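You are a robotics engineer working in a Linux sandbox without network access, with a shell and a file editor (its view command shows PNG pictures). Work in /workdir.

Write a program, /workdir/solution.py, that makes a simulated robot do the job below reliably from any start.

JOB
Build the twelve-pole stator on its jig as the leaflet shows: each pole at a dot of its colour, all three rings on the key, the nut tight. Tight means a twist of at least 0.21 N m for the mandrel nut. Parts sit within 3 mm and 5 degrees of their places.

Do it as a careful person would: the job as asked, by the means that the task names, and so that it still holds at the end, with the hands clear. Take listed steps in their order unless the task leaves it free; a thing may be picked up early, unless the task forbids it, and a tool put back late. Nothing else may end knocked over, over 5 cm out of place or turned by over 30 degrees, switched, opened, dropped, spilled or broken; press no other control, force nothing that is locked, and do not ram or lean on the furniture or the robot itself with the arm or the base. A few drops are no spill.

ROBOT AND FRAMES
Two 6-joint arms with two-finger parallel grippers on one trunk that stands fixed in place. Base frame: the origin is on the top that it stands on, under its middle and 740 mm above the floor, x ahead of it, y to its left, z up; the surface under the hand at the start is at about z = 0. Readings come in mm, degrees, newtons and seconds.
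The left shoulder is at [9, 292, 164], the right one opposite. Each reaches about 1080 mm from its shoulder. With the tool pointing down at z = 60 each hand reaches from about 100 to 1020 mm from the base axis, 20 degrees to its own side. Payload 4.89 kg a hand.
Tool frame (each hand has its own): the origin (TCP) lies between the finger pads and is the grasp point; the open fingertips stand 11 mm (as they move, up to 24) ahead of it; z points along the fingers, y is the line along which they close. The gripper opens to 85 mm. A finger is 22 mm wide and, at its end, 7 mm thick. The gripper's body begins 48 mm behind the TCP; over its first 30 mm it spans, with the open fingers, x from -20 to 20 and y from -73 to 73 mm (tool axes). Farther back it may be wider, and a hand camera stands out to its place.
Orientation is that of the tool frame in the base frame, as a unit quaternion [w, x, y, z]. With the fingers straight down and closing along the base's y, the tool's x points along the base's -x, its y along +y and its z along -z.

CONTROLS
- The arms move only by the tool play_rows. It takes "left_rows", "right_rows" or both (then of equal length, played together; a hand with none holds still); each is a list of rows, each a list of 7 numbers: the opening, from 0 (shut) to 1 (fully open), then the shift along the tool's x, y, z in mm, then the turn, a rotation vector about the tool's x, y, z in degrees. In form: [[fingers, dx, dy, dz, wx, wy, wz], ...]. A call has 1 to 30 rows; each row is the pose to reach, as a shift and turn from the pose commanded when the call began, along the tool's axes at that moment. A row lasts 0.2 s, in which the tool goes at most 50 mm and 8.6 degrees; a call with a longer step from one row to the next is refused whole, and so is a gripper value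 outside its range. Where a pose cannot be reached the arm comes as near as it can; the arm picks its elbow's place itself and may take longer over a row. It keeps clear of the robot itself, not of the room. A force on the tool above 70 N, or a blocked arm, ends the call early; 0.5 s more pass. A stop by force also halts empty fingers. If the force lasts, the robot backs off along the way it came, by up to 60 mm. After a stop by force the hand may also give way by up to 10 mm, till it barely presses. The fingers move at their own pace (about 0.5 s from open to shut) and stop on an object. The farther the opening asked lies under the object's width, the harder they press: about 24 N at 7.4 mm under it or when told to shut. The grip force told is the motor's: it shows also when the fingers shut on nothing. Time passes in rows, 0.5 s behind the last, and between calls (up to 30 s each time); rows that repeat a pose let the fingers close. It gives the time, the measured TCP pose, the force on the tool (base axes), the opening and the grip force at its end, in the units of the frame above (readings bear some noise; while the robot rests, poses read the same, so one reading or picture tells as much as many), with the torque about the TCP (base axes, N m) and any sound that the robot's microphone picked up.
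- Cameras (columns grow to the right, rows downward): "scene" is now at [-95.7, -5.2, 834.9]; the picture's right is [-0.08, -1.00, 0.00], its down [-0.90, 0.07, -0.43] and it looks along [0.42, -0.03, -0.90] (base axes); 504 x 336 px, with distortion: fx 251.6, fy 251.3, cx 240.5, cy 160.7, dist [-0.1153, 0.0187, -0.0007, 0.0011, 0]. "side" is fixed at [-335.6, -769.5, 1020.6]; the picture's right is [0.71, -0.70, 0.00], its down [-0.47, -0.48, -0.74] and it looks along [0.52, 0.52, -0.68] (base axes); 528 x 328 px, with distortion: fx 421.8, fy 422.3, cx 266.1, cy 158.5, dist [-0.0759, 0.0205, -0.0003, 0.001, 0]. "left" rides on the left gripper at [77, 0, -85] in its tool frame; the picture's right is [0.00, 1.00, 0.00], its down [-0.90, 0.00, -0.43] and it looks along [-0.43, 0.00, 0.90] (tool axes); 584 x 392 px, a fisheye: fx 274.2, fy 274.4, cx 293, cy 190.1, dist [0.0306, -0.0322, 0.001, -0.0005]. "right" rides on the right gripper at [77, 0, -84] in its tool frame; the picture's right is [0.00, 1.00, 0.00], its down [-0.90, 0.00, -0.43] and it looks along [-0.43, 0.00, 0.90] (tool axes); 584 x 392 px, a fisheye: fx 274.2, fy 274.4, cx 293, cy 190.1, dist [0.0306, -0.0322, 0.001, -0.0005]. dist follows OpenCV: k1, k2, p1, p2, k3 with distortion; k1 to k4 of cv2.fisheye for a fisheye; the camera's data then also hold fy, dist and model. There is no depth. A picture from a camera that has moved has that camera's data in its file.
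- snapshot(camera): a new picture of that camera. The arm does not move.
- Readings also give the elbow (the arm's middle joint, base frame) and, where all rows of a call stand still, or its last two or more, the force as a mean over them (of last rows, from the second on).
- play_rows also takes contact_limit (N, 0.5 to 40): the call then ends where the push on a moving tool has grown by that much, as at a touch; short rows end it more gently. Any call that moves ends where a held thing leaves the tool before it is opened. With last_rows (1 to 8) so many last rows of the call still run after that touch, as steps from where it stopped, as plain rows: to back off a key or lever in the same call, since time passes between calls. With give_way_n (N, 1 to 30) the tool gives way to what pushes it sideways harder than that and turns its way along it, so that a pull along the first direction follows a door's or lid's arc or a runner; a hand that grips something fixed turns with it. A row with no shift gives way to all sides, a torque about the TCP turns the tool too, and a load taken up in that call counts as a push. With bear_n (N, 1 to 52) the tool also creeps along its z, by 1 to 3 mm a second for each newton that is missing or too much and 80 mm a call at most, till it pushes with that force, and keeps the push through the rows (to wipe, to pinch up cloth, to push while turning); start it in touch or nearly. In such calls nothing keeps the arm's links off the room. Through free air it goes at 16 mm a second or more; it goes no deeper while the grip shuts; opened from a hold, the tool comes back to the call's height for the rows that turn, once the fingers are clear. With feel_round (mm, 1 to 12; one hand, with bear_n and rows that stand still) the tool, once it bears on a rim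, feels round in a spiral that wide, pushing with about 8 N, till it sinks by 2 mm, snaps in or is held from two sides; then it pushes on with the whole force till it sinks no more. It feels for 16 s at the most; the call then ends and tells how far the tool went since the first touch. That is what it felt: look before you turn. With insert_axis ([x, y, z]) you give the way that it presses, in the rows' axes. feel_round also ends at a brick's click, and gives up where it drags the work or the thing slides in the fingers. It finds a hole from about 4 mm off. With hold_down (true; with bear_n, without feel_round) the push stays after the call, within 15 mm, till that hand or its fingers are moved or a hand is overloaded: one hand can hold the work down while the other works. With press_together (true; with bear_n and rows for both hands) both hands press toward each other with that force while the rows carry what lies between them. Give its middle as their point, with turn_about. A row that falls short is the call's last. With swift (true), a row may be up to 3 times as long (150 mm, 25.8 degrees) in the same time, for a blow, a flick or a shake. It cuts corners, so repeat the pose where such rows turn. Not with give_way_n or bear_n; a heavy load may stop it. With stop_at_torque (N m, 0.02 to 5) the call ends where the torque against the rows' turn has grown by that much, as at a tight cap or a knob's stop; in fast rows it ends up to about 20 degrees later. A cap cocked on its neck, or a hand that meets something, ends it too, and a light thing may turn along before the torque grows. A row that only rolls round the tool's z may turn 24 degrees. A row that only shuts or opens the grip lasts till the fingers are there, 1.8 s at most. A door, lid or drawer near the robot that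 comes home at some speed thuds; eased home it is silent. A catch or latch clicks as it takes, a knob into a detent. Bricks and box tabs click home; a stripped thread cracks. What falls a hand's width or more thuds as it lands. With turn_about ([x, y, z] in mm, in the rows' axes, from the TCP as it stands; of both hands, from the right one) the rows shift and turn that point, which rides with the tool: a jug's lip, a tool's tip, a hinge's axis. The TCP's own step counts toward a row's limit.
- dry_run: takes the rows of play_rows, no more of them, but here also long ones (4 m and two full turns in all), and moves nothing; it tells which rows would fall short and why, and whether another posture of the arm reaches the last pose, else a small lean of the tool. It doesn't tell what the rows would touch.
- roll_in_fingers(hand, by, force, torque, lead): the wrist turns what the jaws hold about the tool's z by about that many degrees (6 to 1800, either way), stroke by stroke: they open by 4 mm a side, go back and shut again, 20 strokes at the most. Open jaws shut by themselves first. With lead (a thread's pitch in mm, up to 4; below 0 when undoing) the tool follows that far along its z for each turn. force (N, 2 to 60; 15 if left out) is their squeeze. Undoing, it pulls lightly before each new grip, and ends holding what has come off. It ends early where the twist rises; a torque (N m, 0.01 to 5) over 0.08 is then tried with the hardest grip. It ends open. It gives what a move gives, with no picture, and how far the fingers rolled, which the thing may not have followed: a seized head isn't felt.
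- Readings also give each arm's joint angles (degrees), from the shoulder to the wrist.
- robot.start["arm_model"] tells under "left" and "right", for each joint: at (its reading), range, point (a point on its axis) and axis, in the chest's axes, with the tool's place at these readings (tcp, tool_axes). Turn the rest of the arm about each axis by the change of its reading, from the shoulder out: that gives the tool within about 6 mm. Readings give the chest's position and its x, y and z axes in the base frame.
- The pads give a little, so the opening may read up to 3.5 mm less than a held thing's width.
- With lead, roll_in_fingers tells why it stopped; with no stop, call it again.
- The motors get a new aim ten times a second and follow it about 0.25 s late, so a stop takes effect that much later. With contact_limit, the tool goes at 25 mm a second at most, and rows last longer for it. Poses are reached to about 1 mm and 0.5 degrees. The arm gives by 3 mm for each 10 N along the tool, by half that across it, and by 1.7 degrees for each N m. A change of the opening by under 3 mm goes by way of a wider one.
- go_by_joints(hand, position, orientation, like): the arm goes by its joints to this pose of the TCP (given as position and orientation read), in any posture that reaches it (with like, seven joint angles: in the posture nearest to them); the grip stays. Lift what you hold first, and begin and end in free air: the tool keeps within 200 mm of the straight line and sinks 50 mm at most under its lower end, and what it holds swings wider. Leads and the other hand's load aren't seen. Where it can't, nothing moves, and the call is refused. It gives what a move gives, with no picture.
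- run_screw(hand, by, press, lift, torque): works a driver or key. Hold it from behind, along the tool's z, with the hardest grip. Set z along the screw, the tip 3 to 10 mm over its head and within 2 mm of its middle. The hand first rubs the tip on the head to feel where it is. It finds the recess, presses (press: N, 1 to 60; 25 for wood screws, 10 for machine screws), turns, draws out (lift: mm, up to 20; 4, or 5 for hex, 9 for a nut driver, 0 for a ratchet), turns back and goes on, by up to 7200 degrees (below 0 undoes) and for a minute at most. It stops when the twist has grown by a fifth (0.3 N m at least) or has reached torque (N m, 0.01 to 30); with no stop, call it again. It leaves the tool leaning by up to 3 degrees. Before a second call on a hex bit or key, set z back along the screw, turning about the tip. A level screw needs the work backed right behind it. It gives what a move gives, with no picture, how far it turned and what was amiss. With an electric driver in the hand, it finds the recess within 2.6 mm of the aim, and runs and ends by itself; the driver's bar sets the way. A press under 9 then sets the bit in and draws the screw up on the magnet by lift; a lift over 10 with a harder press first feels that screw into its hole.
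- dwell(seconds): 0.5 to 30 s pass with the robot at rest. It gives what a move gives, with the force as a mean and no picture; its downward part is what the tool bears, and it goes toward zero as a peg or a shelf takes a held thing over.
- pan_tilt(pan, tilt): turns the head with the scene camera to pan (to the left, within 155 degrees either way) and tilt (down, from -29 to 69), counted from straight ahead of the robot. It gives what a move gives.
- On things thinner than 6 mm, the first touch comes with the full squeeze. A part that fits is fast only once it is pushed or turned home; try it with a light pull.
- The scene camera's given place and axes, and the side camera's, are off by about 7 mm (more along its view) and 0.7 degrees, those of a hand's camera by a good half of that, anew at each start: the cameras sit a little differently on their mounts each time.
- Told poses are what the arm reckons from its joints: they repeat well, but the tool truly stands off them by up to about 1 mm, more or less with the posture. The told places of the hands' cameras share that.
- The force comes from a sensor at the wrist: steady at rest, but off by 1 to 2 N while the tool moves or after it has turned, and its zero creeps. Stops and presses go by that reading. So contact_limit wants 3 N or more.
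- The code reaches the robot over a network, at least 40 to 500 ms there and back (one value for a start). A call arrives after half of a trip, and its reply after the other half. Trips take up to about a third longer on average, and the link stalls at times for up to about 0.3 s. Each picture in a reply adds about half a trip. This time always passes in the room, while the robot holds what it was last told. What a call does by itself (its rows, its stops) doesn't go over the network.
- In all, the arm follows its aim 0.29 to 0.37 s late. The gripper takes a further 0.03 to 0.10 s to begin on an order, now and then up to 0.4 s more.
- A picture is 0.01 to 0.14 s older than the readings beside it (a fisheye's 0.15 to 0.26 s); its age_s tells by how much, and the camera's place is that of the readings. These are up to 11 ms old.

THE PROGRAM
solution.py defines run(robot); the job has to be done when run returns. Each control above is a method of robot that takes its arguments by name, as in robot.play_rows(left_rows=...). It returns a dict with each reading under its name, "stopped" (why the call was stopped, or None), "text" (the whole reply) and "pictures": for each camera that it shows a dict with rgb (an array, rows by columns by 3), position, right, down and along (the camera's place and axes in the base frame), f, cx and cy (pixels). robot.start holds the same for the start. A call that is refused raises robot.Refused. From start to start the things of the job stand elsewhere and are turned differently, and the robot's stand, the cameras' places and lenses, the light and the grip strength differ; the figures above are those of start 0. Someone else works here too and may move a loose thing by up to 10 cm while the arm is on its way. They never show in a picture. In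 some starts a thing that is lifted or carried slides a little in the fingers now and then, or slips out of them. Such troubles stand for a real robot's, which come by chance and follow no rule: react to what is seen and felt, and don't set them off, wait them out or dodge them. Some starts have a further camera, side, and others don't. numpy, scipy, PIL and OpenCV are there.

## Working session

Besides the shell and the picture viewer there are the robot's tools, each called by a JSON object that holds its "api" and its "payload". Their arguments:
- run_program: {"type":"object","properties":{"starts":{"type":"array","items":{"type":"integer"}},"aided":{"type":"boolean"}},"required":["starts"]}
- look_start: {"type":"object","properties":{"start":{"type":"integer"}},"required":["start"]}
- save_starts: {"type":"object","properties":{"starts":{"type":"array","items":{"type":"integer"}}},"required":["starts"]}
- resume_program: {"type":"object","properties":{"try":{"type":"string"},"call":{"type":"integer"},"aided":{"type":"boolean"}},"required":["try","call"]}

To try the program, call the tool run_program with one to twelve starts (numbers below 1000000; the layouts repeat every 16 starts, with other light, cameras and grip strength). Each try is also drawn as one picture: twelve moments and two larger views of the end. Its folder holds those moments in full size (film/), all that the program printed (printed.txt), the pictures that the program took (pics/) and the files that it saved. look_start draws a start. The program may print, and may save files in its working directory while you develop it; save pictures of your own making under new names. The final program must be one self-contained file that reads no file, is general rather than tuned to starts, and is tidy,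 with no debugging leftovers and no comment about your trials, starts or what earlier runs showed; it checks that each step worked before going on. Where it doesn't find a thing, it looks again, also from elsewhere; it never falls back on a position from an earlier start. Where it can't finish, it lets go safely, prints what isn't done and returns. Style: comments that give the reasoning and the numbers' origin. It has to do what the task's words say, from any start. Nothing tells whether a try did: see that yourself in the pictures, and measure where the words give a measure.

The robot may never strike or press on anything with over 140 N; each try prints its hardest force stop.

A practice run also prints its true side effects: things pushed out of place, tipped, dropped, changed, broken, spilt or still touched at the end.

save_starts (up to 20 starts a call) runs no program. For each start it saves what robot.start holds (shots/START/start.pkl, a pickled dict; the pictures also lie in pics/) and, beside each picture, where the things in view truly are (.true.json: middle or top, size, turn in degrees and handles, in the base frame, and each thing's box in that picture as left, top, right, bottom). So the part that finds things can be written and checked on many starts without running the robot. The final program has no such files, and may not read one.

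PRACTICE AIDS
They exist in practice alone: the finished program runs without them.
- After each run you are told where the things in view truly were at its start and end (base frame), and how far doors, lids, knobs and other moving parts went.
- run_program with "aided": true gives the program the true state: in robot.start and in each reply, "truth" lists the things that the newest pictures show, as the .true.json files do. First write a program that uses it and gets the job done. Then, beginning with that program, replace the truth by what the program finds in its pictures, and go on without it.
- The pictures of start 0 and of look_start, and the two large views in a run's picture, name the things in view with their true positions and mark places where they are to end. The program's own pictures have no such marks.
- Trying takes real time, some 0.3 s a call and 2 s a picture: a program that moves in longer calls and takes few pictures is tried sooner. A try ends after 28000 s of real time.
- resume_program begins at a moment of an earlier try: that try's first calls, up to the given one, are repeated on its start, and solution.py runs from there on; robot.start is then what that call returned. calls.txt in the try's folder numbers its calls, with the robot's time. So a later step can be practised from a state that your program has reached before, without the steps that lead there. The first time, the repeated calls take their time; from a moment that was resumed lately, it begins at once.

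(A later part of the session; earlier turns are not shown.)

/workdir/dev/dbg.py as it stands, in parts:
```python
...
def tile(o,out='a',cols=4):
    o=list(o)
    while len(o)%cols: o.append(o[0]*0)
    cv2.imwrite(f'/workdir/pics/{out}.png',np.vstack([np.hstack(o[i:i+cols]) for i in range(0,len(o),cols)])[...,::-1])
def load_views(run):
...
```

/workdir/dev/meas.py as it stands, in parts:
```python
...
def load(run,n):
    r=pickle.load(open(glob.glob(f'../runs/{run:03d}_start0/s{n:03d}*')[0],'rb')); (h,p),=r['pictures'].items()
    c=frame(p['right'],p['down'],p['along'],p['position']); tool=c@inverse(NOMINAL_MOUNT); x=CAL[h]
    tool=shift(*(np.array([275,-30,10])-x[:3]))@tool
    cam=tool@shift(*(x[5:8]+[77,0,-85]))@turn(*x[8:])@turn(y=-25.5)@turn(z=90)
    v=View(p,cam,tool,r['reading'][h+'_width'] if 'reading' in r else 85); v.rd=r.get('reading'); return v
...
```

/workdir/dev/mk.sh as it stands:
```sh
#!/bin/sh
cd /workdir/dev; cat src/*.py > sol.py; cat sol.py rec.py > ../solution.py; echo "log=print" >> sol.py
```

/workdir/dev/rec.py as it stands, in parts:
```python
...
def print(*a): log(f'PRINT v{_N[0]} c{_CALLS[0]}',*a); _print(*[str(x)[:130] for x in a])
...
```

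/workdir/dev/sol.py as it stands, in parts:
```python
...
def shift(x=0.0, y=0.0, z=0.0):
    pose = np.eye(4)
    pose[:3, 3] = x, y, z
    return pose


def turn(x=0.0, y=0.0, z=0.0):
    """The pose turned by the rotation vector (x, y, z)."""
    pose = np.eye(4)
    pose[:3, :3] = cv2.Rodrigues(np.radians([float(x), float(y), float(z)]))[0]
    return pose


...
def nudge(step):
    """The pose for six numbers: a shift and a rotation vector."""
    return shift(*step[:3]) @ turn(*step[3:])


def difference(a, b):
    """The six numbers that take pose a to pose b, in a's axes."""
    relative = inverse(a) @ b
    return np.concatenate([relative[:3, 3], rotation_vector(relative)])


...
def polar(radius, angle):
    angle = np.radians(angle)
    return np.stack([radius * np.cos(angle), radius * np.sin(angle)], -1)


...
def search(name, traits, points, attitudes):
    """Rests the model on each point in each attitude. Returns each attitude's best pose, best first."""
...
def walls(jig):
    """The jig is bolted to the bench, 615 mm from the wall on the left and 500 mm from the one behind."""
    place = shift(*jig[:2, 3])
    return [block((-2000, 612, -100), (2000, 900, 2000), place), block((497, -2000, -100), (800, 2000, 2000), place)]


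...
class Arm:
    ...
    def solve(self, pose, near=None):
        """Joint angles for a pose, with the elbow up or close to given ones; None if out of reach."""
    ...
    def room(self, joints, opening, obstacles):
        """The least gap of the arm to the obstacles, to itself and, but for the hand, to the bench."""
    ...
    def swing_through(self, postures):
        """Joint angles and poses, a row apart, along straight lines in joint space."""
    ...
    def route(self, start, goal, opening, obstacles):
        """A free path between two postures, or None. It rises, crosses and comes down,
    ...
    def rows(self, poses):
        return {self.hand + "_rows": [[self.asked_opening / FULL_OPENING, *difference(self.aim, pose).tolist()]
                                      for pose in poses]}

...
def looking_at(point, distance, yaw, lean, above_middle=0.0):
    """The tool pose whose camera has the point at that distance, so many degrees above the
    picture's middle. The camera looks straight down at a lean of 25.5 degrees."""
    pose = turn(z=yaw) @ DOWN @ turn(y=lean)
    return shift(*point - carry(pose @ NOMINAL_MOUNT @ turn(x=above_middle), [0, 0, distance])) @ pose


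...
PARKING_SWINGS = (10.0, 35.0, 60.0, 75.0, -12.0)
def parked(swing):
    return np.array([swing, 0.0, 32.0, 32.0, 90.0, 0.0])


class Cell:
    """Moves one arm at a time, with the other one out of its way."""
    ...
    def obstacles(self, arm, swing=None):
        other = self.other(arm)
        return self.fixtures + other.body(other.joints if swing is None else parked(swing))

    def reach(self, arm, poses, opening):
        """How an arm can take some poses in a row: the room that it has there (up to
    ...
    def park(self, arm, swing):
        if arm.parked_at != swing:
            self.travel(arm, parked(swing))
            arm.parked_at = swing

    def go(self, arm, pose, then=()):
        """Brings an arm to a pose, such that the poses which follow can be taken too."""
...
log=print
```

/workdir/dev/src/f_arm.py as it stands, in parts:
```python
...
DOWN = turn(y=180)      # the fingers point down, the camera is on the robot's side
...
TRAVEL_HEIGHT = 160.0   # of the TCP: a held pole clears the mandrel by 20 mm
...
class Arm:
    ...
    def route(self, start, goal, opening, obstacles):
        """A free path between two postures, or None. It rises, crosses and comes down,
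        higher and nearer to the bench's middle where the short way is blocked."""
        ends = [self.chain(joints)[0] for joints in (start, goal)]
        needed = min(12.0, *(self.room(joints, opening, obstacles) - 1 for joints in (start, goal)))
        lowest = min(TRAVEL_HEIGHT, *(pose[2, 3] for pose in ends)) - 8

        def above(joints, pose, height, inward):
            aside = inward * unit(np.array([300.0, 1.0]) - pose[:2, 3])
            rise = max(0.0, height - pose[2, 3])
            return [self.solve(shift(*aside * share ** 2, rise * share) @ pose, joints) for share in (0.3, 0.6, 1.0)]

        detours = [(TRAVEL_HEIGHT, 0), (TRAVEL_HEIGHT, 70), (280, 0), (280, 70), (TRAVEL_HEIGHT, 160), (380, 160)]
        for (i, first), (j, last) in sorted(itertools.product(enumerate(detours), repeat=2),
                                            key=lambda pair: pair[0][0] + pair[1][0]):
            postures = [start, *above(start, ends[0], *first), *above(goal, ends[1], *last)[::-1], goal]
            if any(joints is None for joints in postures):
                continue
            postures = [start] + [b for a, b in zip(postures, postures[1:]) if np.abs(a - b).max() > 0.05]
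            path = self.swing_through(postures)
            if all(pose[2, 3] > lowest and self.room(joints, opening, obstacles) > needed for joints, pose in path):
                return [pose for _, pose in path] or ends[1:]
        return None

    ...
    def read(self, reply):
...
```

```bash
cd /workdir/dev; cat tg.py; cat > t3.py <<'E'
from dbg import *
st=pickle.load(open('../shots/9/start.pkl','rb'))
class R: start=st
c=Cell(R)
m,jig=pickle.load(open('../runs/008_start9/mount_left.pkl','rb'))
c.fixtures+=walls(jig); c.jig=jig
L,Rr=c.arms
print(Rr.pose,Rr.joints)
for y in (0,150,-150):
  p=looking_at(np.array([300, y, 0]), 380, 0, 15)
  w=c.reach(Rr,[p],85); print(w)
  if w:
    L.joints=parked(w[2])
    print(Rr.room(Rr.joints,85,c.obstacles(Rr)), Rr.route(Rr.joints,w[1],85,c.obstacles(Rr)) is not None)
E
OMP_NUM_THREADS=1 python3 t3.py
```

```text
from dbg import *
import json
class R: pass
def setup(s):
    r=R(); r.start=pickle.load(open(f'../shots/{s}/start.pkl','rb')); j=Job(r); c=j.cell
    c.jig=shift(*{2:(225,-30),13:(225,-30),8:(275,20),10:(275,20),15:(275,20)}.get(s,(275,-30)))@turn(z=180); c.fixtures+=walls(c.jig)
    for a in c.arms: a.jig=c.jig; a.joints=parked(10.); a.parked_at=10.
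    th={}
    for f in glob.glob(f'../shots/{s}/pics/*.true.json'):
        for t in json.load(open(f))['things']: th[(t['name'],tuple(t['centre']))]=t
    for t in th.values():
        p=Part.__new__(Part); p.name,p.pose=true_pose(t); p.shape=SHAPES[p.name]; p.failures=0
        if t['tilt']>30: p.pose=shift(283.5,92.9,20)@turn(z=84)@turn(y=56)@shift(z=-20.7)
        j.bench.parts.append(p)
    return j
if __name__=='__main__':
  for s in map(int,sys.argv[1:]):
    j=setup(s); b=j.bench; t0=time.time()
    for p in b.parts:
        t=time.time(); pl=next(b.plans(p,b.arms_for(p.middle),STEPS[p.name]),None)
        if pl is None: print(s,p.name,p.middle,'NONE',round(time.time()-t,1)); continue
        a,g=pl
        if slant(g.pose)>1 or not g.fit_to_build or g.opening-g.width<10 or time.time()-t>5: print(s,p.name,p.middle,a.hand,g.pose[:3,3],round(slant(g.pose)),round(slant(p.pose@g.pose)),g.width,g.opening,g.fit_to_build,round(g.cost,1),round(time.time()-t,1))
    print(s,'time',round(time.time()-t0))
[[  -1.     0.     0.   445. ]
 [   0.     1.    -0.  -405.4]
 [  -0.    -0.    -1.   282.2]
 [   0.     0.     0.     1. ]] [-18.1 -17.6 114.1  96.7  90.1 -18.1]
(20.0, array([40.49,  0.7 , 98.63, 87.8 , 80.32, 39.5 ]), 10.0)
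49.900000000000006 True
(20.0, array([51.26, 18.56, 78.02, 87.05, 78.35, 50.27]), 10.0)
49.900000000000006 True
(20.0, array([ 23.46, -16.  , 112.33,  82.52,  84.08,  22.73]), 10.0)
49.900000000000006 True
```

View /workdir/runs/008_start9/film.png

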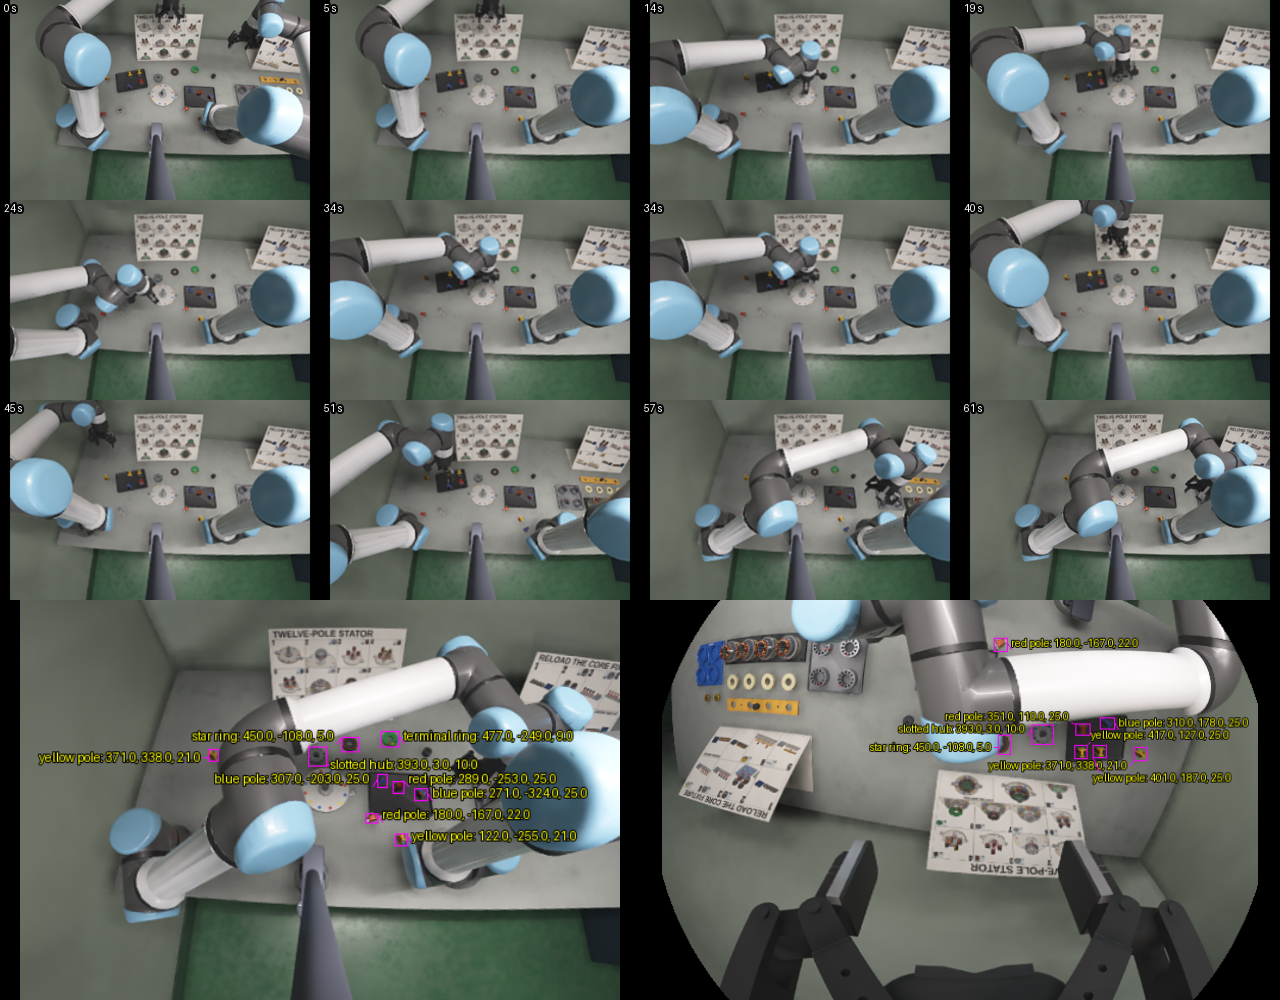

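```bash
cd /workdir/dev; cat > t3.py <<'E'
from dbg import *
st=pickle.load(open('../shots/9/start.pkl','rb'))
class R: start=st
c=Cell(R)
m,jig=pickle.load(open('../runs/008_start9/mount_left.pkl','rb'))
c.fixtures+=walls(jig); c.jig=jig
L,Rr=c.arms
v=load_views('008')[-1]
L.joints=L.solve(v.tool); print(v.tool,L.joints)
for sw in PARKING_SWINGS:
    Rr.joints=parked(sw)
    ob=c.obstacles(L)
    print(sw,L.room(L.joints,85,ob), [L.route(L.joints,parked(s),85,ob) is not None for s in PARKING_SWINGS])
Rr.joints=parked(10.);ob=c.obstacles(L)
for j,p in L.swing_through([L.joints,parked(10.)]): print(j,p[:3,3],round(L.room(j,85,ob)),round(L.room(j,85,c.fixtures)))
E
OMP_NUM_THREADS=1 python3 t3.py
```

```text
[[  -0.71    0.69   -0.13  179.7 ]
 [   0.68    0.73    0.12 -357.4 ]
 [   0.18   -0.     -0.98  231.5 ]
 [   0.      0.      0.      1.  ]] [69.95 49.11 34.53 74.51 85.25 26.1 ]
10.0 22.223311219152123 [False, False, False, False, True]
35.0 31.288183821193044 [False, False, False, False, True]
60.0 31.288183821193044 [True, True, False, False, True]
75.0 31.288183821193044 [True, True, True, True, True]
-12.0 -26.347312935258913 [True, False, True, True, True]
[67.34 46.98 34.42 72.66 85.46 24.97] [ 211.56 -340.82  258.86] 49 50
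[64.74 44.84 34.31 70.81 85.66 23.83] [ 241.72 -322.04  285.75] 50 50
[62.13 42.71 34.2  68.97 85.87 22.7 ] [ 270.03 -301.23  312.12] 32 50
[59.52 40.57 34.09 67.12 86.08 21.56] [ 296.33 -278.55  337.93] 6 50
[56.92 38.44 33.98 65.27 86.28 20.43] [ 320.49 -254.18  363.15] -19 50
[54.31 36.3  33.87 63.42 86.49 19.29] [ 342.39 -228.32  387.75] -36 50
[51.7  34.16 33.76 61.57 86.7  18.16] [ 361.92 -201.17  411.67] -39 50
[49.1  32.03 33.65 59.72 86.9  17.02] [ 379.   -172.94  434.9 ] -23 50
[46.49 29.89 33.54 57.88 87.11 15.89] [ 393.57 -143.85  457.4 ] -6 50
[43.88 27.76 33.43 56.03 87.32 14.75] [ 405.57 -114.11  479.13] 16 50
[41.28 25.62 33.32 54.18 87.52 13.62] [414.99 -83.93 500.06] 42 50
[38.67 23.49 33.21 52.33 87.73 12.48] [421.79 -53.56 520.16] 50 50
[36.07 21.35 33.1  50.48 87.93 11.35] [426.01 -23.19 539.41] 50 50
[33.46 19.22 32.99 48.63 88.14 10.21] [427.65   6.93 557.77] 50 50
[30.85 17.08 32.88 46.79 88.35  9.08] [426.77  36.61 575.22] 50 50
[28.25 14.95 32.77 44.94 88.55  7.94] [423.43  65.64 591.74] 50 50
[25.64 12.81 32.66 43.09 88.76  6.81] [417.71  93.79 607.3 ] 50 50
[23.03 10.68 32.55 41.24 88.97  5.67] [409.7  120.9  621.87] 50 50
[20.43  8.54 32.44 39.39 89.17  4.54] [399.53 146.76 635.44] 50 50
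[17.82  6.41 32.33 37.54 89.38  3.4 ] [387.3  171.21 647.98] 50 50
[15.21  4.27 32.22 35.7  89.59  2.27] [373.18 194.08 659.49] 50 50
[12.61  2.14 32.11 33.85 89.79  1.13] [357.31 215.22 669.93] 50 50
[10.  0. 32. 32. 90.  0.] [339.86 234.5  679.31] 50 50
```

```bash
cd /workdir/dev; python3 - <<'E'
import re
p='src/f_arm.py'; s=open(p).read()
old=s[s.index("        detours = [(TRAVEL_HEIGHT, 0)"):s.index("            if any(joints is None for joints in postures):")]
new='''        detours = [(TRAVEL_HEIGHT, 0), (TRAVEL_HEIGHT, 70), (280, 0), (280, 70), (TRAVEL_HEIGHT, 160), (380, 160)]
        rises, descents = ([above(joints, pose, *detour) for detour in detours] for joints, pose in zip((start, goal), ends))
        own_side = self.solve(shift(330, 0.3 * self.base[1], 280) @ DOWN)
        own_side[5] = (start[5] + goal[5]) / 2
        for first, last, stops in sorted(itertools.product(range(6), range(6), range(2)), key=sum):
            postures = [start, *rises[first], *[own_side] * stops, *descents[last][::-1], goal]
'''
s=s.replace(old,new)
s=s.replace("higher and nearer to the bench's middle where the short way is blocked.","by a wider way where the short one is blocked.")
open(p,'w').write(s)
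E
sh mk.sh; OMP_NUM_THREADS=1 python3 t3.py | head -12
```

```text
[[  -0.71    0.69   -0.13  179.7 ]
 [   0.68    0.73    0.12 -357.4 ]
 [   0.18   -0.     -0.98  231.5 ]
 [   0.      0.      0.      1.  ]] [69.95 49.11 34.53 74.51 85.25 26.1 ]
10.0 22.223311219152123 [True, True, True, True, True]
35.0 31.288183821193044 [True, True, True, True, True]
60.0 31.288183821193044 [True, True, True, True, True]
75.0 31.288183821193044 [True, True, True, True, True]
-12.0 -26.347312935258913 [True, True, True, True, True]
[67.34 46.98 34.42 72.66 85.46 24.97] [ 211.56 -340.82  258.86] 49 50
[64.74 44.84 34.31 70.81 85.66 23.83] [ 241.72 -322.04  285.75] 50 50
[62.13 42.71 34.2  68.97 85.87 22.7 ] [ 270.03 -301.23  312.12] 32 50
```

{"api": "run_program", "payload": {"starts": [9], "aided": true}}

```text
start 9: the program ran to its end; ended at 607 s after 296 calls; force stops 0; side effects: none; picture: runs/009_start9/film.png
truly, at the start (base frame, mm): slotted hub middle [393.0, 3.0, 10.0], turned 144.0 degrees; red pole middle [289.0, -253.0, 25.0], turned -65.0 degrees; yellow pole middle [371.0, 338.0, 21.0], turned 65.0 degrees; blue pole middle [310.0, 178.0, 25.0], turned 67.0 degrees; red pole middle [180.0, -167.0, 22.0], turned -56.0 degrees; yellow pole middle [417.0, 127.0, 25.0], turned -165.0 degrees; blue pole middle [68.0, -285.0, 21.0], turned 131.0 degrees; red pole middle [351.0, 110.0, 25.0], turned -165.0 degrees; yellow pole middle [401.0, 187.0, 25.0], turned -165.0 degrees; blue pole middle [271.0, -324.0, 25.0], turned -130.0 degrees; red pole middle [124.0, 318.0, 21.0], turned -96.0 degrees; yellow pole middle [122.0, -255.0, 21.0], turned 11.0 degrees; blue pole middle [307.0, -203.0, 25.0], turned 180.0 degrees; locking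 flange middle [160.0, 220.0, 9.0], turned 7.0 degrees; star ring middle [450.0, -108.0, 5.0], turned -147.0 degrees; terminal ring middle [477.0, -249.0, 9.0], turned 108.0 degrees
truly, at the end (base frame, mm): slotted hub middle [275.0, -30.0, 28.0], turned 91.0 degrees; red pole middle [313.0, -20.0, 31.0], turned 15.0 degrees; yellow pole middle [371.0, 338.0, 21.0], turned 65.0 degrees; blue pole middle [310.0, 178.0, 25.0], turned 67.0 degrees; red pole middle [285.0, -68.0, 31.0], turned -74.0 degrees; yellow pole middle [417.0, 127.0, 25.0], turned -165.0 degrees; blue pole middle [68.0, -285.0, 21.0], turned 131.0 degrees; red pole middle [237.0, -40.0, 31.0], turned -165.0 degrees; yellow pole middle [401.0, 187.0, 25.0], turned -165.0 degrees; blue pole middle [271.0, -324.0, 25.0], turned -130.0 degrees; red pole middle [132.0, 327.0, 15.0], turned -72.0 degrees; yellow pole middle [122.0, -255.0, 21.0], turned 11.0 degrees; blue pole middle [307.0, -203.0, 25.0], turned 180.0 degrees; locking flange middle [160.0, 220.0, 9.0], turned 7.0 degrees; star ring middle [450.0, -108.0, 5.0], turned -147.0 degrees; terminal ring middle [477.0, -249.0, 9.0], turned 108.0 degrees
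red: the right arm stopped: stopped in row 7 (right hand): the held thing left the tool; the commanded pose is now the measured on
red: no grip on it is in reach
red: no grip on it is in reach
red: no grip on it is in reach
red: no grip on it is in reach
red: no grip on it is in reach
red: no grip on it is in reach
red: no grip on it is in reach
gave up on the red
```

```bash
cd /workdir; cut -c1-260 runs/009_start9/log.txt
```

```text
left [ 0.44 -2.76  6.46 -0.37  0.18 -0.15] [274.23 -29.61   0.07] 179.99
right [-3.63 -0.91 -1.52 -0.2   0.16 -0.16] [274.68 -30.1   -0.15] 180.0
stock 17 yell 415,127 t1 m0.9; red 124,316 t1 m0.8; red 350,110 t0 m1.2; yell 370,339 t1 m0.8; red 289,-254 t1 m0.9; yell 399,187 t1 m0.8; blue 305,-203 t1 m1.0; blue 309,179 t1 m0.8; blue 270,-325 t1 m0.4; red 180,-168 t5 m0.9; yell 123,-255 t1 m0.4; blue 67,
INSPECT v24 c92 cpu96 left hub [392.19   2.95   9.38] -125 0 true slotted hub [393.0, 3.0, 10.0] y144.0 t0
  grasp c100 [-3.36  0.   24.5 ] slant 15 15 58.0 69.0 True 2.7
held [ 0.34 -0.06 -0.59 -0.   -0.23  0.16] [1.99 0.74 1.  ]
  dots 10 [0.11 0.02]
  lower False 75.0 [ 0.17  0.21 -0.31 -0.03  0.05  0.24] [-0.09 -0.03 -3.06] 58.0
  lower False 65.0 [-0.03  0.21 -0.51 -0.03  0.05  0.24] [ 0.92 -0.12 -2.9 ] 58.0
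  lower False 22.1 [-0.03  0.21 -0.78 -0.03  0.05  0.24] [ 0.82 -0.02 -3.41] 58.0
  lower False 16.1 [ 0.12  0.16  1.23 -0.14 -0.06  0.22] [-0.42  0.26  1.67] 58.0
  sight [ 0.05 -0.05 -0.99 -0.51  0.07 -0.33] [1.5  0.52 1.  ]
  placed [274.34 -29.59  28.07] 180 true slotted hub [275.0, -30.0, 28.0] y90.0 t0
INSPECT v29 c120 cpu102 left red [349.37 109.83  24.39] -166 0 true red pole [351.0, 110.0, 25.0] y-165.0 t0
  grasp c128 [ 0.    0.3  57.16] slant 0 0 20.8 31.6 True 2.6
held [-0.96 -0.19  1.62  0.19 -0.6  -0.03] [1.42 0.56 0.85]
  dots 9 [ 0.13 -0.22]
  lower False 42.4 [-0.16 -0.29 -0.33 -0.    0.   -0.04] [ 0.41 -0.26 -0.74] 20.8
  lower False 24.4 [-0.11 -0.06 -0.73 -0.09 -0.07 -0.04] [-0.2  -0.07 -0.54] 20.8
  lower False 20.7 [ 0.27  0.03 -0.31 -0.    0.   -0.04] [-0.01 -0.02 -0.72] 20.8
  press -0.8 [-0.99  1.44  6.15]
  sight [ 0.49 -0.62 -0.23 -0.03 -0.13 -3.02] [1.15 0.53 0.83]
  placed [236.02 -40.1   31.07] -165 true red pole [237.0, -40.0, 31.0] y-168.0 t0
INSPECT v34 c148 cpu108 left red [ 180.6  -167.31   21.09] -56 10 true red pole [180.0, -167.0, 22.0] y-56.0 t10
  grasp c160 [ 0.    0.29 56.58] slant 0 10 20.8 31.6 True 2.7
held [-1.34 -0.21  1.87  0.46 -0.63  0.24] [1.26 0.56 0.9 ]
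  dots 9 [ 0.09 -0.17]
  lower False 42.4 [-0.32 -0.43 -0.15 -0.13 -0.1  -0.06] [ 0.08 -0.37 -0.42] 20.8
  lower False 24.4 [-0.13 -0.48 -1.05 -0.13 -0.1  -0.06] [-0.06  0.2  -0.71] 20.8
  lower False 21.2 [ 0.3  -0.58 -0.21 -0.13 -0.1  -0.06] [-0.02  0.2  -0.57] 20.8
  press -1.1 [-1.26  2.88  6.95]
  sight [ 1.06  0.55 -0.68  0.55  0.51  0.05] [1.3  0.56 0.93]
  placed [284.59 -68.13  31.07] -75 true red pole [285.0, -69.0, 31.0] y-75.0 t1
INSPECT v39 c180 cpu113 left red [ 288.68 -253.73   24.26] -64 0 true red pole [289.0, -253.0, 25.0] y-65.0 t0
  grasp c190 [-0.   -0.36 56.73] slant 0 0 20.8 31.6 True 2.6
held [-1.73 -0.08  6.15 -0.04 -0.56  0.02] [1.07 0.48 0.89]
  dots 7 [ 0.16 -0.23]
  lower False 42.4 [-0.17  0.04 -0.7  -0.07  0.09  0.12] [-0.18  0.15 -0.82] 20.8
  lower False 24.4 [-0.05 -0.3  -0.3  -0.07  0.09  0.12] [ 0.28  0.29 -0.69] 20.8
  lower False 21.1 [ 0.04 -0.1  -0.51 -0.07  0.09  0.12] [ 0.25 -0.37 -0.44] 20.8
  press -1.2 [-0.92  0.97  5.67]
  sight [ 0.34  0.37 -0.55  0.83  0.29 -0.41] [1.28 0.57 0.89]
  placed [312.74 -19.57  31.07] 15 true red pole [313.0, -20.0, 31.0] y15.0 t0
  unreachable [124.87 324.83  97.51] right hand would fall short: row 9, 10, 11, 12, 13, 14 (row 9: the arm would meet the other arm; short by 2.0 mm and 7.0 degrees; another posture of t
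INSPECT v44 c219 cpu119 right red [124.05 316.52  20.12] -97 0 true red pole [124.0, 318.0, 21.0] y-96.0 t0
  unreachable [131.01 315.71  56.37] right hand would fall short: row 16, 17, 18, 19, 20, 21, 22 (row 16: the arm would meet the other arm; short by 9.0 mm and 0.0 degrees; no clear postu
  unreachable [129.21 315.92  55.69] right hand would fall short: row 17, 18 (row 17: the arm would meet the robot's body; short by 18.0 mm and 0.0 degrees; no clear posture reaches the l
  unreachable [129.21 315.92  55.69] right hand would fall short: row 9, 10 (row 9: the arm would meet the robot's body; short by 18.0 mm and 0.0 degrees; no clear posture reaches the las
  unreachable [122.49 316.7   57.5 ] right hand would fall short: row 6, 7 (row 6: the arm would meet the robot's body; short by 21.0 mm and 0.0 degrees; no clear posture reaches the last
  unreachable [122.49 316.7   57.5 ] right hand would fall short: row 17, 18 (row 17: the arm would meet the robot's body; short by 21.0 mm and 0.0 degrees; no clear posture reaches the l
  unreachable [136.22 315.1   54.98] right hand would fall short: row 20 (row 20: the arm would meet the robot's body; short by 13.0 mm and 0.0 degrees; no clear posture reaches the last 
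  unreachable [136.22 315.1   54.98] right hand would fall short: row 18 (row 18: the arm would meet the robot's body; short by 13.0 mm and 0.0 degrees; no clear posture reaches the last 
  unreachable [131.15 316.9   32.33] right hand would fall short: row 15, 16, 17, 18, 19 (row 15: the arm would meet the robot's body; short by 18.0 mm and 0.0 degrees; no clear posture r
  unreachable [123.13 308.57  48.84] right hand would fall short: row 16, 17 (row 16: the arm would meet the other arm; short by 21.0 mm and 0.0 degrees; no clear posture reaches the last
  unreachable [123.94 315.53  48.84] right hand would fall short: row 13, 14, 15, 16, 17 (row 13: the arm would meet the other arm; short by 19.0 mm and 0.0 degrees; no clear posture reac
  grasp c245 [15.19 -0.   49.36] slant 0 0 24.8 34.0 False 6.1
PRINT v45 c247 red: the right arm stopped: stopped in row 7 (right hand): the held thing left the tool; the commanded pose is now the measured one
stock 13 red 131,326 t93 m0.8; blue 311,178 t2 m0.7; flan 159,220 t1 m2.2; yell 415,127 t1 m0.9; yell 370,339 t1 m0.8; yell 399,187 t1 m0.8; blue 305,-203 t1 m1.0; blue 270,-325 t1 m0.4; yell 123,-255 t1 m0.4; blue 67,-284 t1 m0.5; nut 427,-369 t6 m1.4; star 4
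INSPECT v49 c260 cpu143 right red [131.94 327.38  15.41] 39 90 true red pole [132.0, 327.0, 15.0] y-72.0 t90
PRINT v49 c260 red: no grip on it is in reach
INSPECT v51 c266 cpu158 right red [132.08 326.76  15.9 ] 75 90 true red pole [132.0, 327.0, 15.0] y-72.0 t90
PRINT v51 c266 red: no grip on it is in reach
INSPECT v53 c272 cpu170 right red [132.05 326.75  15.82] 68 90 true red pole [132.0, 327.0, 15.0] y-72.0 t90
PRINT v53 c272 red: no grip on it is in reach
INSPECT v55 c278 cpu182 right red [131.98 327.01  15.69] 6 90 true red pole [132.0, 327.0, 15.0] y-72.0 t90
PRINT v55 c278 red: no grip on it is in reach
INSPECT v57 c284 cpu195 right red [132.02 327.23  15.33] -9 90 true red pole [132.0, 327.0, 15.0] y-72.0 t90
PRINT v57 c284 red: no grip on it is in reach
INSPECT v59 c290 cpu209 right red [132.11 326.97  15.7 ] 84 90 true red pole [132.0, 327.0, 15.0] y-72.0 t90
PRINT v59 c290 red: no grip on it is in reach
INSPECT v61 c296 cpu221 right red [132.1  326.78  15.85] 48 91 true red pole [132.0, 327.0, 15.0] y-72.0 t90
PRINT v61 c296 red: no grip on it is in reach
PRINT v61 c296 gave up on the red
END cpu 225
```

```bash
cd /workdir/dev
cat > sh.py <<'E'
from dbg import *
V={v.n:v for v in load_views(sys.argv[1])}
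o=[]
for n in sys.argv[2:]:
    v=V[int(n)]; im=(255*(v.raw/255.)**.7).astype(np.uint8).copy(); cv2.putText(im,f'{n} {v.tag}',(3,14),0,.5,(255,255,0),1); o.append(im)
tile(o,'a',2 if len(o)<5 else 3)
E
python3 sh.py 009 30 40 44 46; sed -n 215,250p ../runs/009_start9/calls.txt | tr '\n' ';'
```

```text
215 397.0 s play_rows;216 397.3 s dry_run;217 397.8 s dry_run;218 401.4 s play_rows;219 401.6 s snapshot;220 406.0 s dry_run;221 406.4 s dry_run;222 411.2 s play_rows;223 411.5 s dry_run;224 411.9 s dry_run;225 416.7 s play_rows;226 416.9 s dry_run;227 417.6 s dry_run;228 422.4 s play_rows;229 422.6 s dry_run;230 423.1 s dry_run;231 427.9 s play_rows;232 428.1 s dry_run;233 428.6 s dry_run;234 429.0 s dry_run;235 429.7 s dry_run;236 430.2 s dry_run;237 430.6 s dry_run;238 430.9 s dry_run;239 434.7 s play_rows;240 434.9 s snapshot;241 436.9 s play_rows;242 439.9 s play_rows;243 441.6 s play_rows;244 442.8 s play_rows;245 444.2 s play_rows;246 447.8 s dry_run;247 449.8 s play_rows;248 450.1 s dry_run;249 452.3 s play_rows;250 453.3 s go_by_joints;
```

View /workdir/pics/a.png

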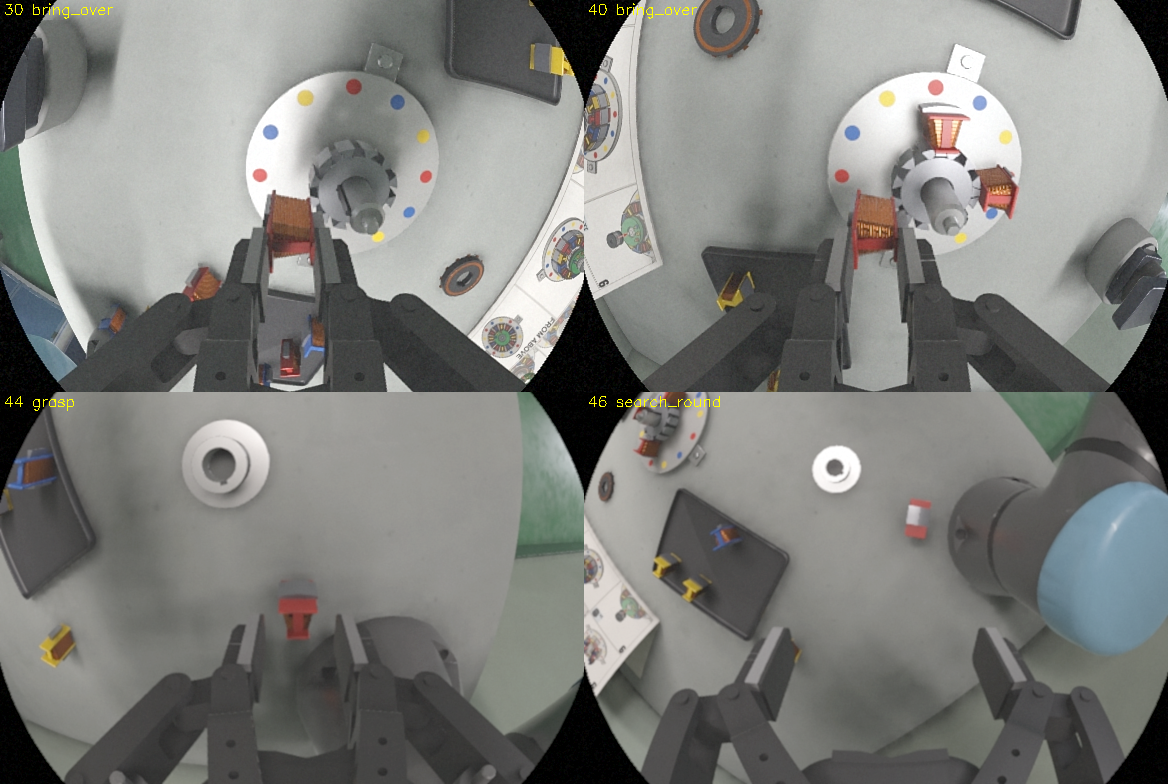

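```bash
cd /workdir/dev; cat > probe.py <<'E'

import re
def run(robot):
    c=Cell(robot); L,R=c.arms
    c.fixtures+=walls(shift(275,-30))
    c.park(L,10.0)
    c.go(R,shift(250,150,200)@turn(z=90)@DOWN)
    c.park(L,-12.0)
    out=[]
    def probe(az,yaw,z,op,lx=0,ly=0):
        R.asked_opening=op
        att=turn(z=az+180)@turn(x=lx,y=ly)@turn(z=yaw)@DOWN
        rs=np.linspace(200,64,18)
        first=shift(*(L.base[:2]+polar(240,az)),z)@att
        line=difference(R.aim,first)
        poses=[R.aim@nudge(line*k/4) for k in (1,2,3,4)]+[shift(*(L.base[:2]+polar(r,az)),z)@att for r in rs]
        t=robot.dry_run(**R.rows(poses))['text']
        m=re.search(r'\(row (\d+): (.*?); short by ([\d.]+) mm',t)
        if not m: return 'ok'
        k=int(m.group(1))-5
        if k<0: return 'x'
        r=rs[k]+float(m.group(3)); out.append((az,yaw,z,op,lx,ly,r,m.group(2)))
        return f"{r:.0f}{'b' if 'body' in m.group(2) else 'o' if 'other' in m.group(2) else '?'}"
    log(L.base)
    for op in (32,85):
        for z in (25,40,56,80,120,170):
            log(op,z,[probe(-60,yaw,z,op) for yaw in (0,30,60,90,120,150,-90)])
    for az in (-20,-90,-110):
        log('az',az,[probe(az,yaw,56,32) for yaw in (0,30,60,90,120,150,-90)])
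    for ly in (-8,-15,-30,-45):
        for z in (30,56): log('ly',ly,z,[probe(-60,yaw,z,32,0,ly) for yaw in (0,30,60,90,120,150,-90)])
    _pk.dump(out,open('probe.pkl','wb'))
E
cat sol.py rec.py probe.py > ../solution.py
```

```text
(no output)
```

{"api": "run_program", "payload": {"starts": [9], "aided": true}}

```text
start 9: the program ran to its end; ended at 48 s after 168 calls; force stops 0; side effects: none; picture: runs/010_start9/film.png
truly, at the start (base frame, mm): slotted hub middle [393.0, 3.0, 10.0], turned 144.0 degrees; red pole middle [289.0, -253.0, 25.0], turned -65.0 degrees; yellow pole middle [371.0, 338.0, 21.0], turned 65.0 degrees; blue pole middle [310.0, 178.0, 25.0], turned 67.0 degrees; red pole middle [180.0, -167.0, 22.0], turned -56.0 degrees; yellow pole middle [417.0, 127.0, 25.0], turned -165.0 degrees; blue pole middle [68.0, -285.0, 21.0], turned 131.0 degrees; red pole middle [351.0, 110.0, 25.0], turned -165.0 degrees; yellow pole middle [401.0, 187.0, 25.0], turned -165.0 degrees; blue pole middle [271.0, -324.0, 25.0], turned -130.0 degrees; red pole middle [124.0, 318.0, 21.0], turned -96.0 degrees; yellow pole middle [122.0, -255.0, 21.0], turned 11.0 degrees; blue pole middle [307.0, -203.0, 25.0], turned 180.0 degrees; locking flange middle [160.0, 220.0, 9.0], turned 7.0 degrees; star ring middle [450.0, -108.0, 5.0], turned -147.0 degrees; terminal ring middle [477.0, -249.0, 9.0], turned 108.0 degrees
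truly, at the end (base frame, mm): slotted hub middle [393.0, 3.0, 10.0], turned 144.0 degrees; red pole middle [289.0, -253.0, 25.0], turned -65.0 degrees; yellow pole middle [371.0, 338.0, 21.0], turned 65.0 degrees; blue pole middle [310.0, 178.0, 25.0], turned 67.0 degrees; red pole middle [180.0, -167.0, 22.0], turned -56.0 degrees; yellow pole middle [417.0, 127.0, 25.0], turned -165.0 degrees; blue pole middle [68.0, -285.0, 21.0], turned 131.0 degrees; red pole middle [351.0, 110.0, 25.0], turned -165.0 degrees; yellow pole middle [401.0, 187.0, 25.0], turned -165.0 degrees; blue pole middle [271.0, -324.0, 25.0], turned -130.0 degrees; red pole middle [124.0, 318.0, 21.0], turned -96.0 degrees; yellow pole middle [122.0, -255.0, 21.0], turned 11.0 degrees; blue pole middle [307.0, -203.0, 25.0], turned 180.0 degrees; locking flange middle [160.0, 220.0, 9.0], turned 7.0 degrees; star ring middle [450.0, -108.0, 5.0], turned -147.0 degrees; terminal ring middle [477.0, -249.0, 9.0], turned 108.0 degrees
```

```bash
cd /workdir; cut -c1-260 runs/010_start9/log.txt
```

```text
[ 60.18 419.99 163.9 ]
32 25 ['x', 'x', 'x', 'x', 'x', 'x', 'x']
32 40 ['x', 'x', 'x', 'x', 'x', 'x', 'x']
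32 56 ['x', 'x', 'x', 'x', 'x', 'x', 'x']
32 80 ['x', 'x', 'x', 'x', 'x', 'x', 'x']
32 120 ['x', 'x', 'x', 'x', 'x', 'x', 'x']
32 170 ['x', 'x', 'x', 'x', 'x', 'x', 'x']
85 25 ['x', 'x', 'x', 'x', 'x', 'x', 'x']
85 40 ['x', 'x', 'x', 'x', 'x', 'x', 'x']
85 56 ['x', 'x', 'x', 'x', 'x', 'x', 'x']
85 80 ['x', 'x', 'x', 'x', 'x', 'x', 'x']
85 120 ['x', 'x', 'x', 'x', 'x', 'x', 'x']
85 170 ['x', 'x', 'x', 'x', 'x', 'x', 'x']
az -20 ['160o', '160o', '160o', 'x', '169o', '173o', '167o']
az -90 ['x', 'x', 'x', 'x', 'x', 'x', 'x']
az -110 ['x', 'x', 'x', 'x', 'x', 'x', 'x']
ly -8 30 ['x', 'x', '238o', 'x', 'x', 'x', 'x']
ly -8 56 ['x', 'x', 'x', 'x', 'x', 'x', 'x']
ly -15 30 ['234o', '234o', '225o', 'x', 'x', 'x', 'x']
ly -15 56 ['239o', '239o', '230o', 'x', 'x', 'x', 'x']
ly -30 30 ['209o', '209o', '199o', '231o', 'x', 'x', '231o']
ly -30 56 ['214o', '214o', '212o', 'x', 'x', 'x', 'x']
ly -45 30 ['183o', '182o', '173o', '219o', 'x', 'x', '219o']
ly -45 56 ['188o', '188o', '197o', '231o', 'x', 'x', '231o']
```

```bash
cd /workdir/dev; sed -i 's/c.park(L,-12.0)/c.park(L,75.0); log(L.chain(L.joints)[1])/' probe.py; sed -i 's/for az in (-20,-90,-110)/for az in (0,-20,-40,-75,-90,-110)/; s/probe(-60/probe(-40/' probe.py
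cat sol.py rec.py probe.py > ../solution.py
```

```text
(no output)
```

{"api": "run_program", "payload": {"starts": [9], "aided": true}}

```text
start 9: the program ran to its end; ended at 54 s after 189 calls; force stops 0; side effects: none; picture: runs/011_start9/film.png
truly, at the start (base frame, mm): slotted hub middle [393.0, 3.0, 10.0], turned 144.0 degrees; red pole middle [289.0, -253.0, 25.0], turned -65.0 degrees; yellow pole middle [371.0, 338.0, 21.0], turned 65.0 degrees; blue pole middle [310.0, 178.0, 25.0], turned 67.0 degrees; red pole middle [180.0, -167.0, 22.0], turned -56.0 degrees; yellow pole middle [417.0, 127.0, 25.0], turned -165.0 degrees; blue pole middle [68.0, -285.0, 21.0], turned 131.0 degrees; red pole middle [351.0, 110.0, 25.0], turned -165.0 degrees; yellow pole middle [401.0, 187.0, 25.0], turned -165.0 degrees; blue pole middle [271.0, -324.0, 25.0], turned -130.0 degrees; red pole middle [124.0, 318.0, 21.0], turned -96.0 degrees; yellow pole middle [122.0, -255.0, 21.0], turned 11.0 degrees; blue pole middle [307.0, -203.0, 25.0], turned 180.0 degrees; locking flange middle [160.0, 220.0, 9.0], turned 7.0 degrees; star ring middle [450.0, -108.0, 5.0], turned -147.0 degrees; terminal ring middle [477.0, -249.0, 9.0], turned 108.0 degrees
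truly, at the end (base frame, mm): slotted hub middle [393.0, 3.0, 10.0], turned 144.0 degrees; red pole middle [289.0, -253.0, 25.0], turned -65.0 degrees; yellow pole middle [371.0, 338.0, 21.0], turned 65.0 degrees; blue pole middle [310.0, 178.0, 25.0], turned 67.0 degrees; red pole middle [180.0, -167.0, 22.0], turned -56.0 degrees; yellow pole middle [417.0, 127.0, 25.0], turned -165.0 degrees; blue pole middle [68.0, -285.0, 21.0], turned 131.0 degrees; red pole middle [351.0, 110.0, 25.0], turned -165.0 degrees; yellow pole middle [401.0, 187.0, 25.0], turned -165.0 degrees; blue pole middle [271.0, -324.0, 25.0], turned -130.0 degrees; red pole middle [124.0, 318.0, 21.0], turned -96.0 degrees; yellow pole middle [122.0, -255.0, 21.0], turned 11.0 degrees; blue pole middle [307.0, -203.0, 25.0], turned 180.0 degrees; locking flange middle [160.0, 220.0, 9.0], turned 7.0 degrees; star ring middle [450.0, -108.0, 5.0], turned -147.0 degrees; terminal ring middle [477.0, -249.0, 9.0], turned 108.0 degrees
```

```bash
cd /workdir; cut -c1-260 runs/011_start9/log.txt
```

```text
[[ 60.18 419.99 163.9 ]
 [-73.25 384.78 163.9 ]
 [ 53.01 419.63 588.95]
 [106.5  217.13 920.23]
 [-16.31 184.71 920.23]
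 [  9.56  88.14 820.21]]
[ 60.18 419.99 163.9 ]
32 25 ['134o', '135o', '154b', '177b', 'x', '156o', '177b']
32 40 ['135o', '135o', '151b', '174b', 'x', '159o', '174b']
32 56 ['135o', '135o', '142b', '159b', 'x', '158o', '159b']
32 80 ['133o', '134o', '143b', '156b', 'x', '152o', '156b']
32 120 ['121o', '122o', '145o', '155o', 'x', '134o', '155o']
32 170 ['83o', '103o', '127o', '140o', 'x', '108o', '140o']
85 25 ['134o', '135o', '154b', '177b', 'x', '156o', '177b']
85 40 ['135o', '135o', '151b', '174b', 'x', '159o', '174b']
85 56 ['135o', '135o', '142b', '159b', 'x', '158o', '159b']
85 80 ['133o', '134o', '143b', '156b', 'x', '152o', '156b']
85 120 ['121o', '122o', '145o', '155o', 'x', '134o', '155o']
85 170 ['83o', '103o', '127o', '140o', 'x', '108o', '140o']
az 0 ['132o', '132o', '154b', 'x', '146b', '157o', '160b']
az -20 ['133o', '133o', '149b', 'x', '147b', '157o', '149b']
az -40 ['135o', '135o', '142b', '159b', 'x', '158o', '159b']
az -75 ['138o', '138o', '153b', '155b', '147b', 'x', '155b']
az -90 ['140o', '141o', '146b', '156b', '153b', '163o', '156b']
az -110 ['162o', '161o', '159o', '161o', '180o', '182o', '173o']
ly -8 30 ['119o', '124b', '146b', '169b', 'x', '144o', '169b']
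ly -8 56 ['122o', '123o', '143b', '158b', 'x', '142o', '158b']
ly -15 30 ['107o', '119b', '143b', '157b', 'x', '131o', '157b']
ly -15 56 ['111o', '121b', '143b', '157b', 'x', '133o', '157b']
ly -30 30 ['103b', '120b', '141b', '152b', 'x', '132b', '152b']
ly -30 56 ['107b', '120b', '141b', '151b', 'x', '132b', '151b']
ly -45 30 ['105b', '116b', '135b', 'x', 'x', '129b', '145b']
ly -45 56 ['108b', '116b', '123b', 'x', 'x', '129b', '106o']
```

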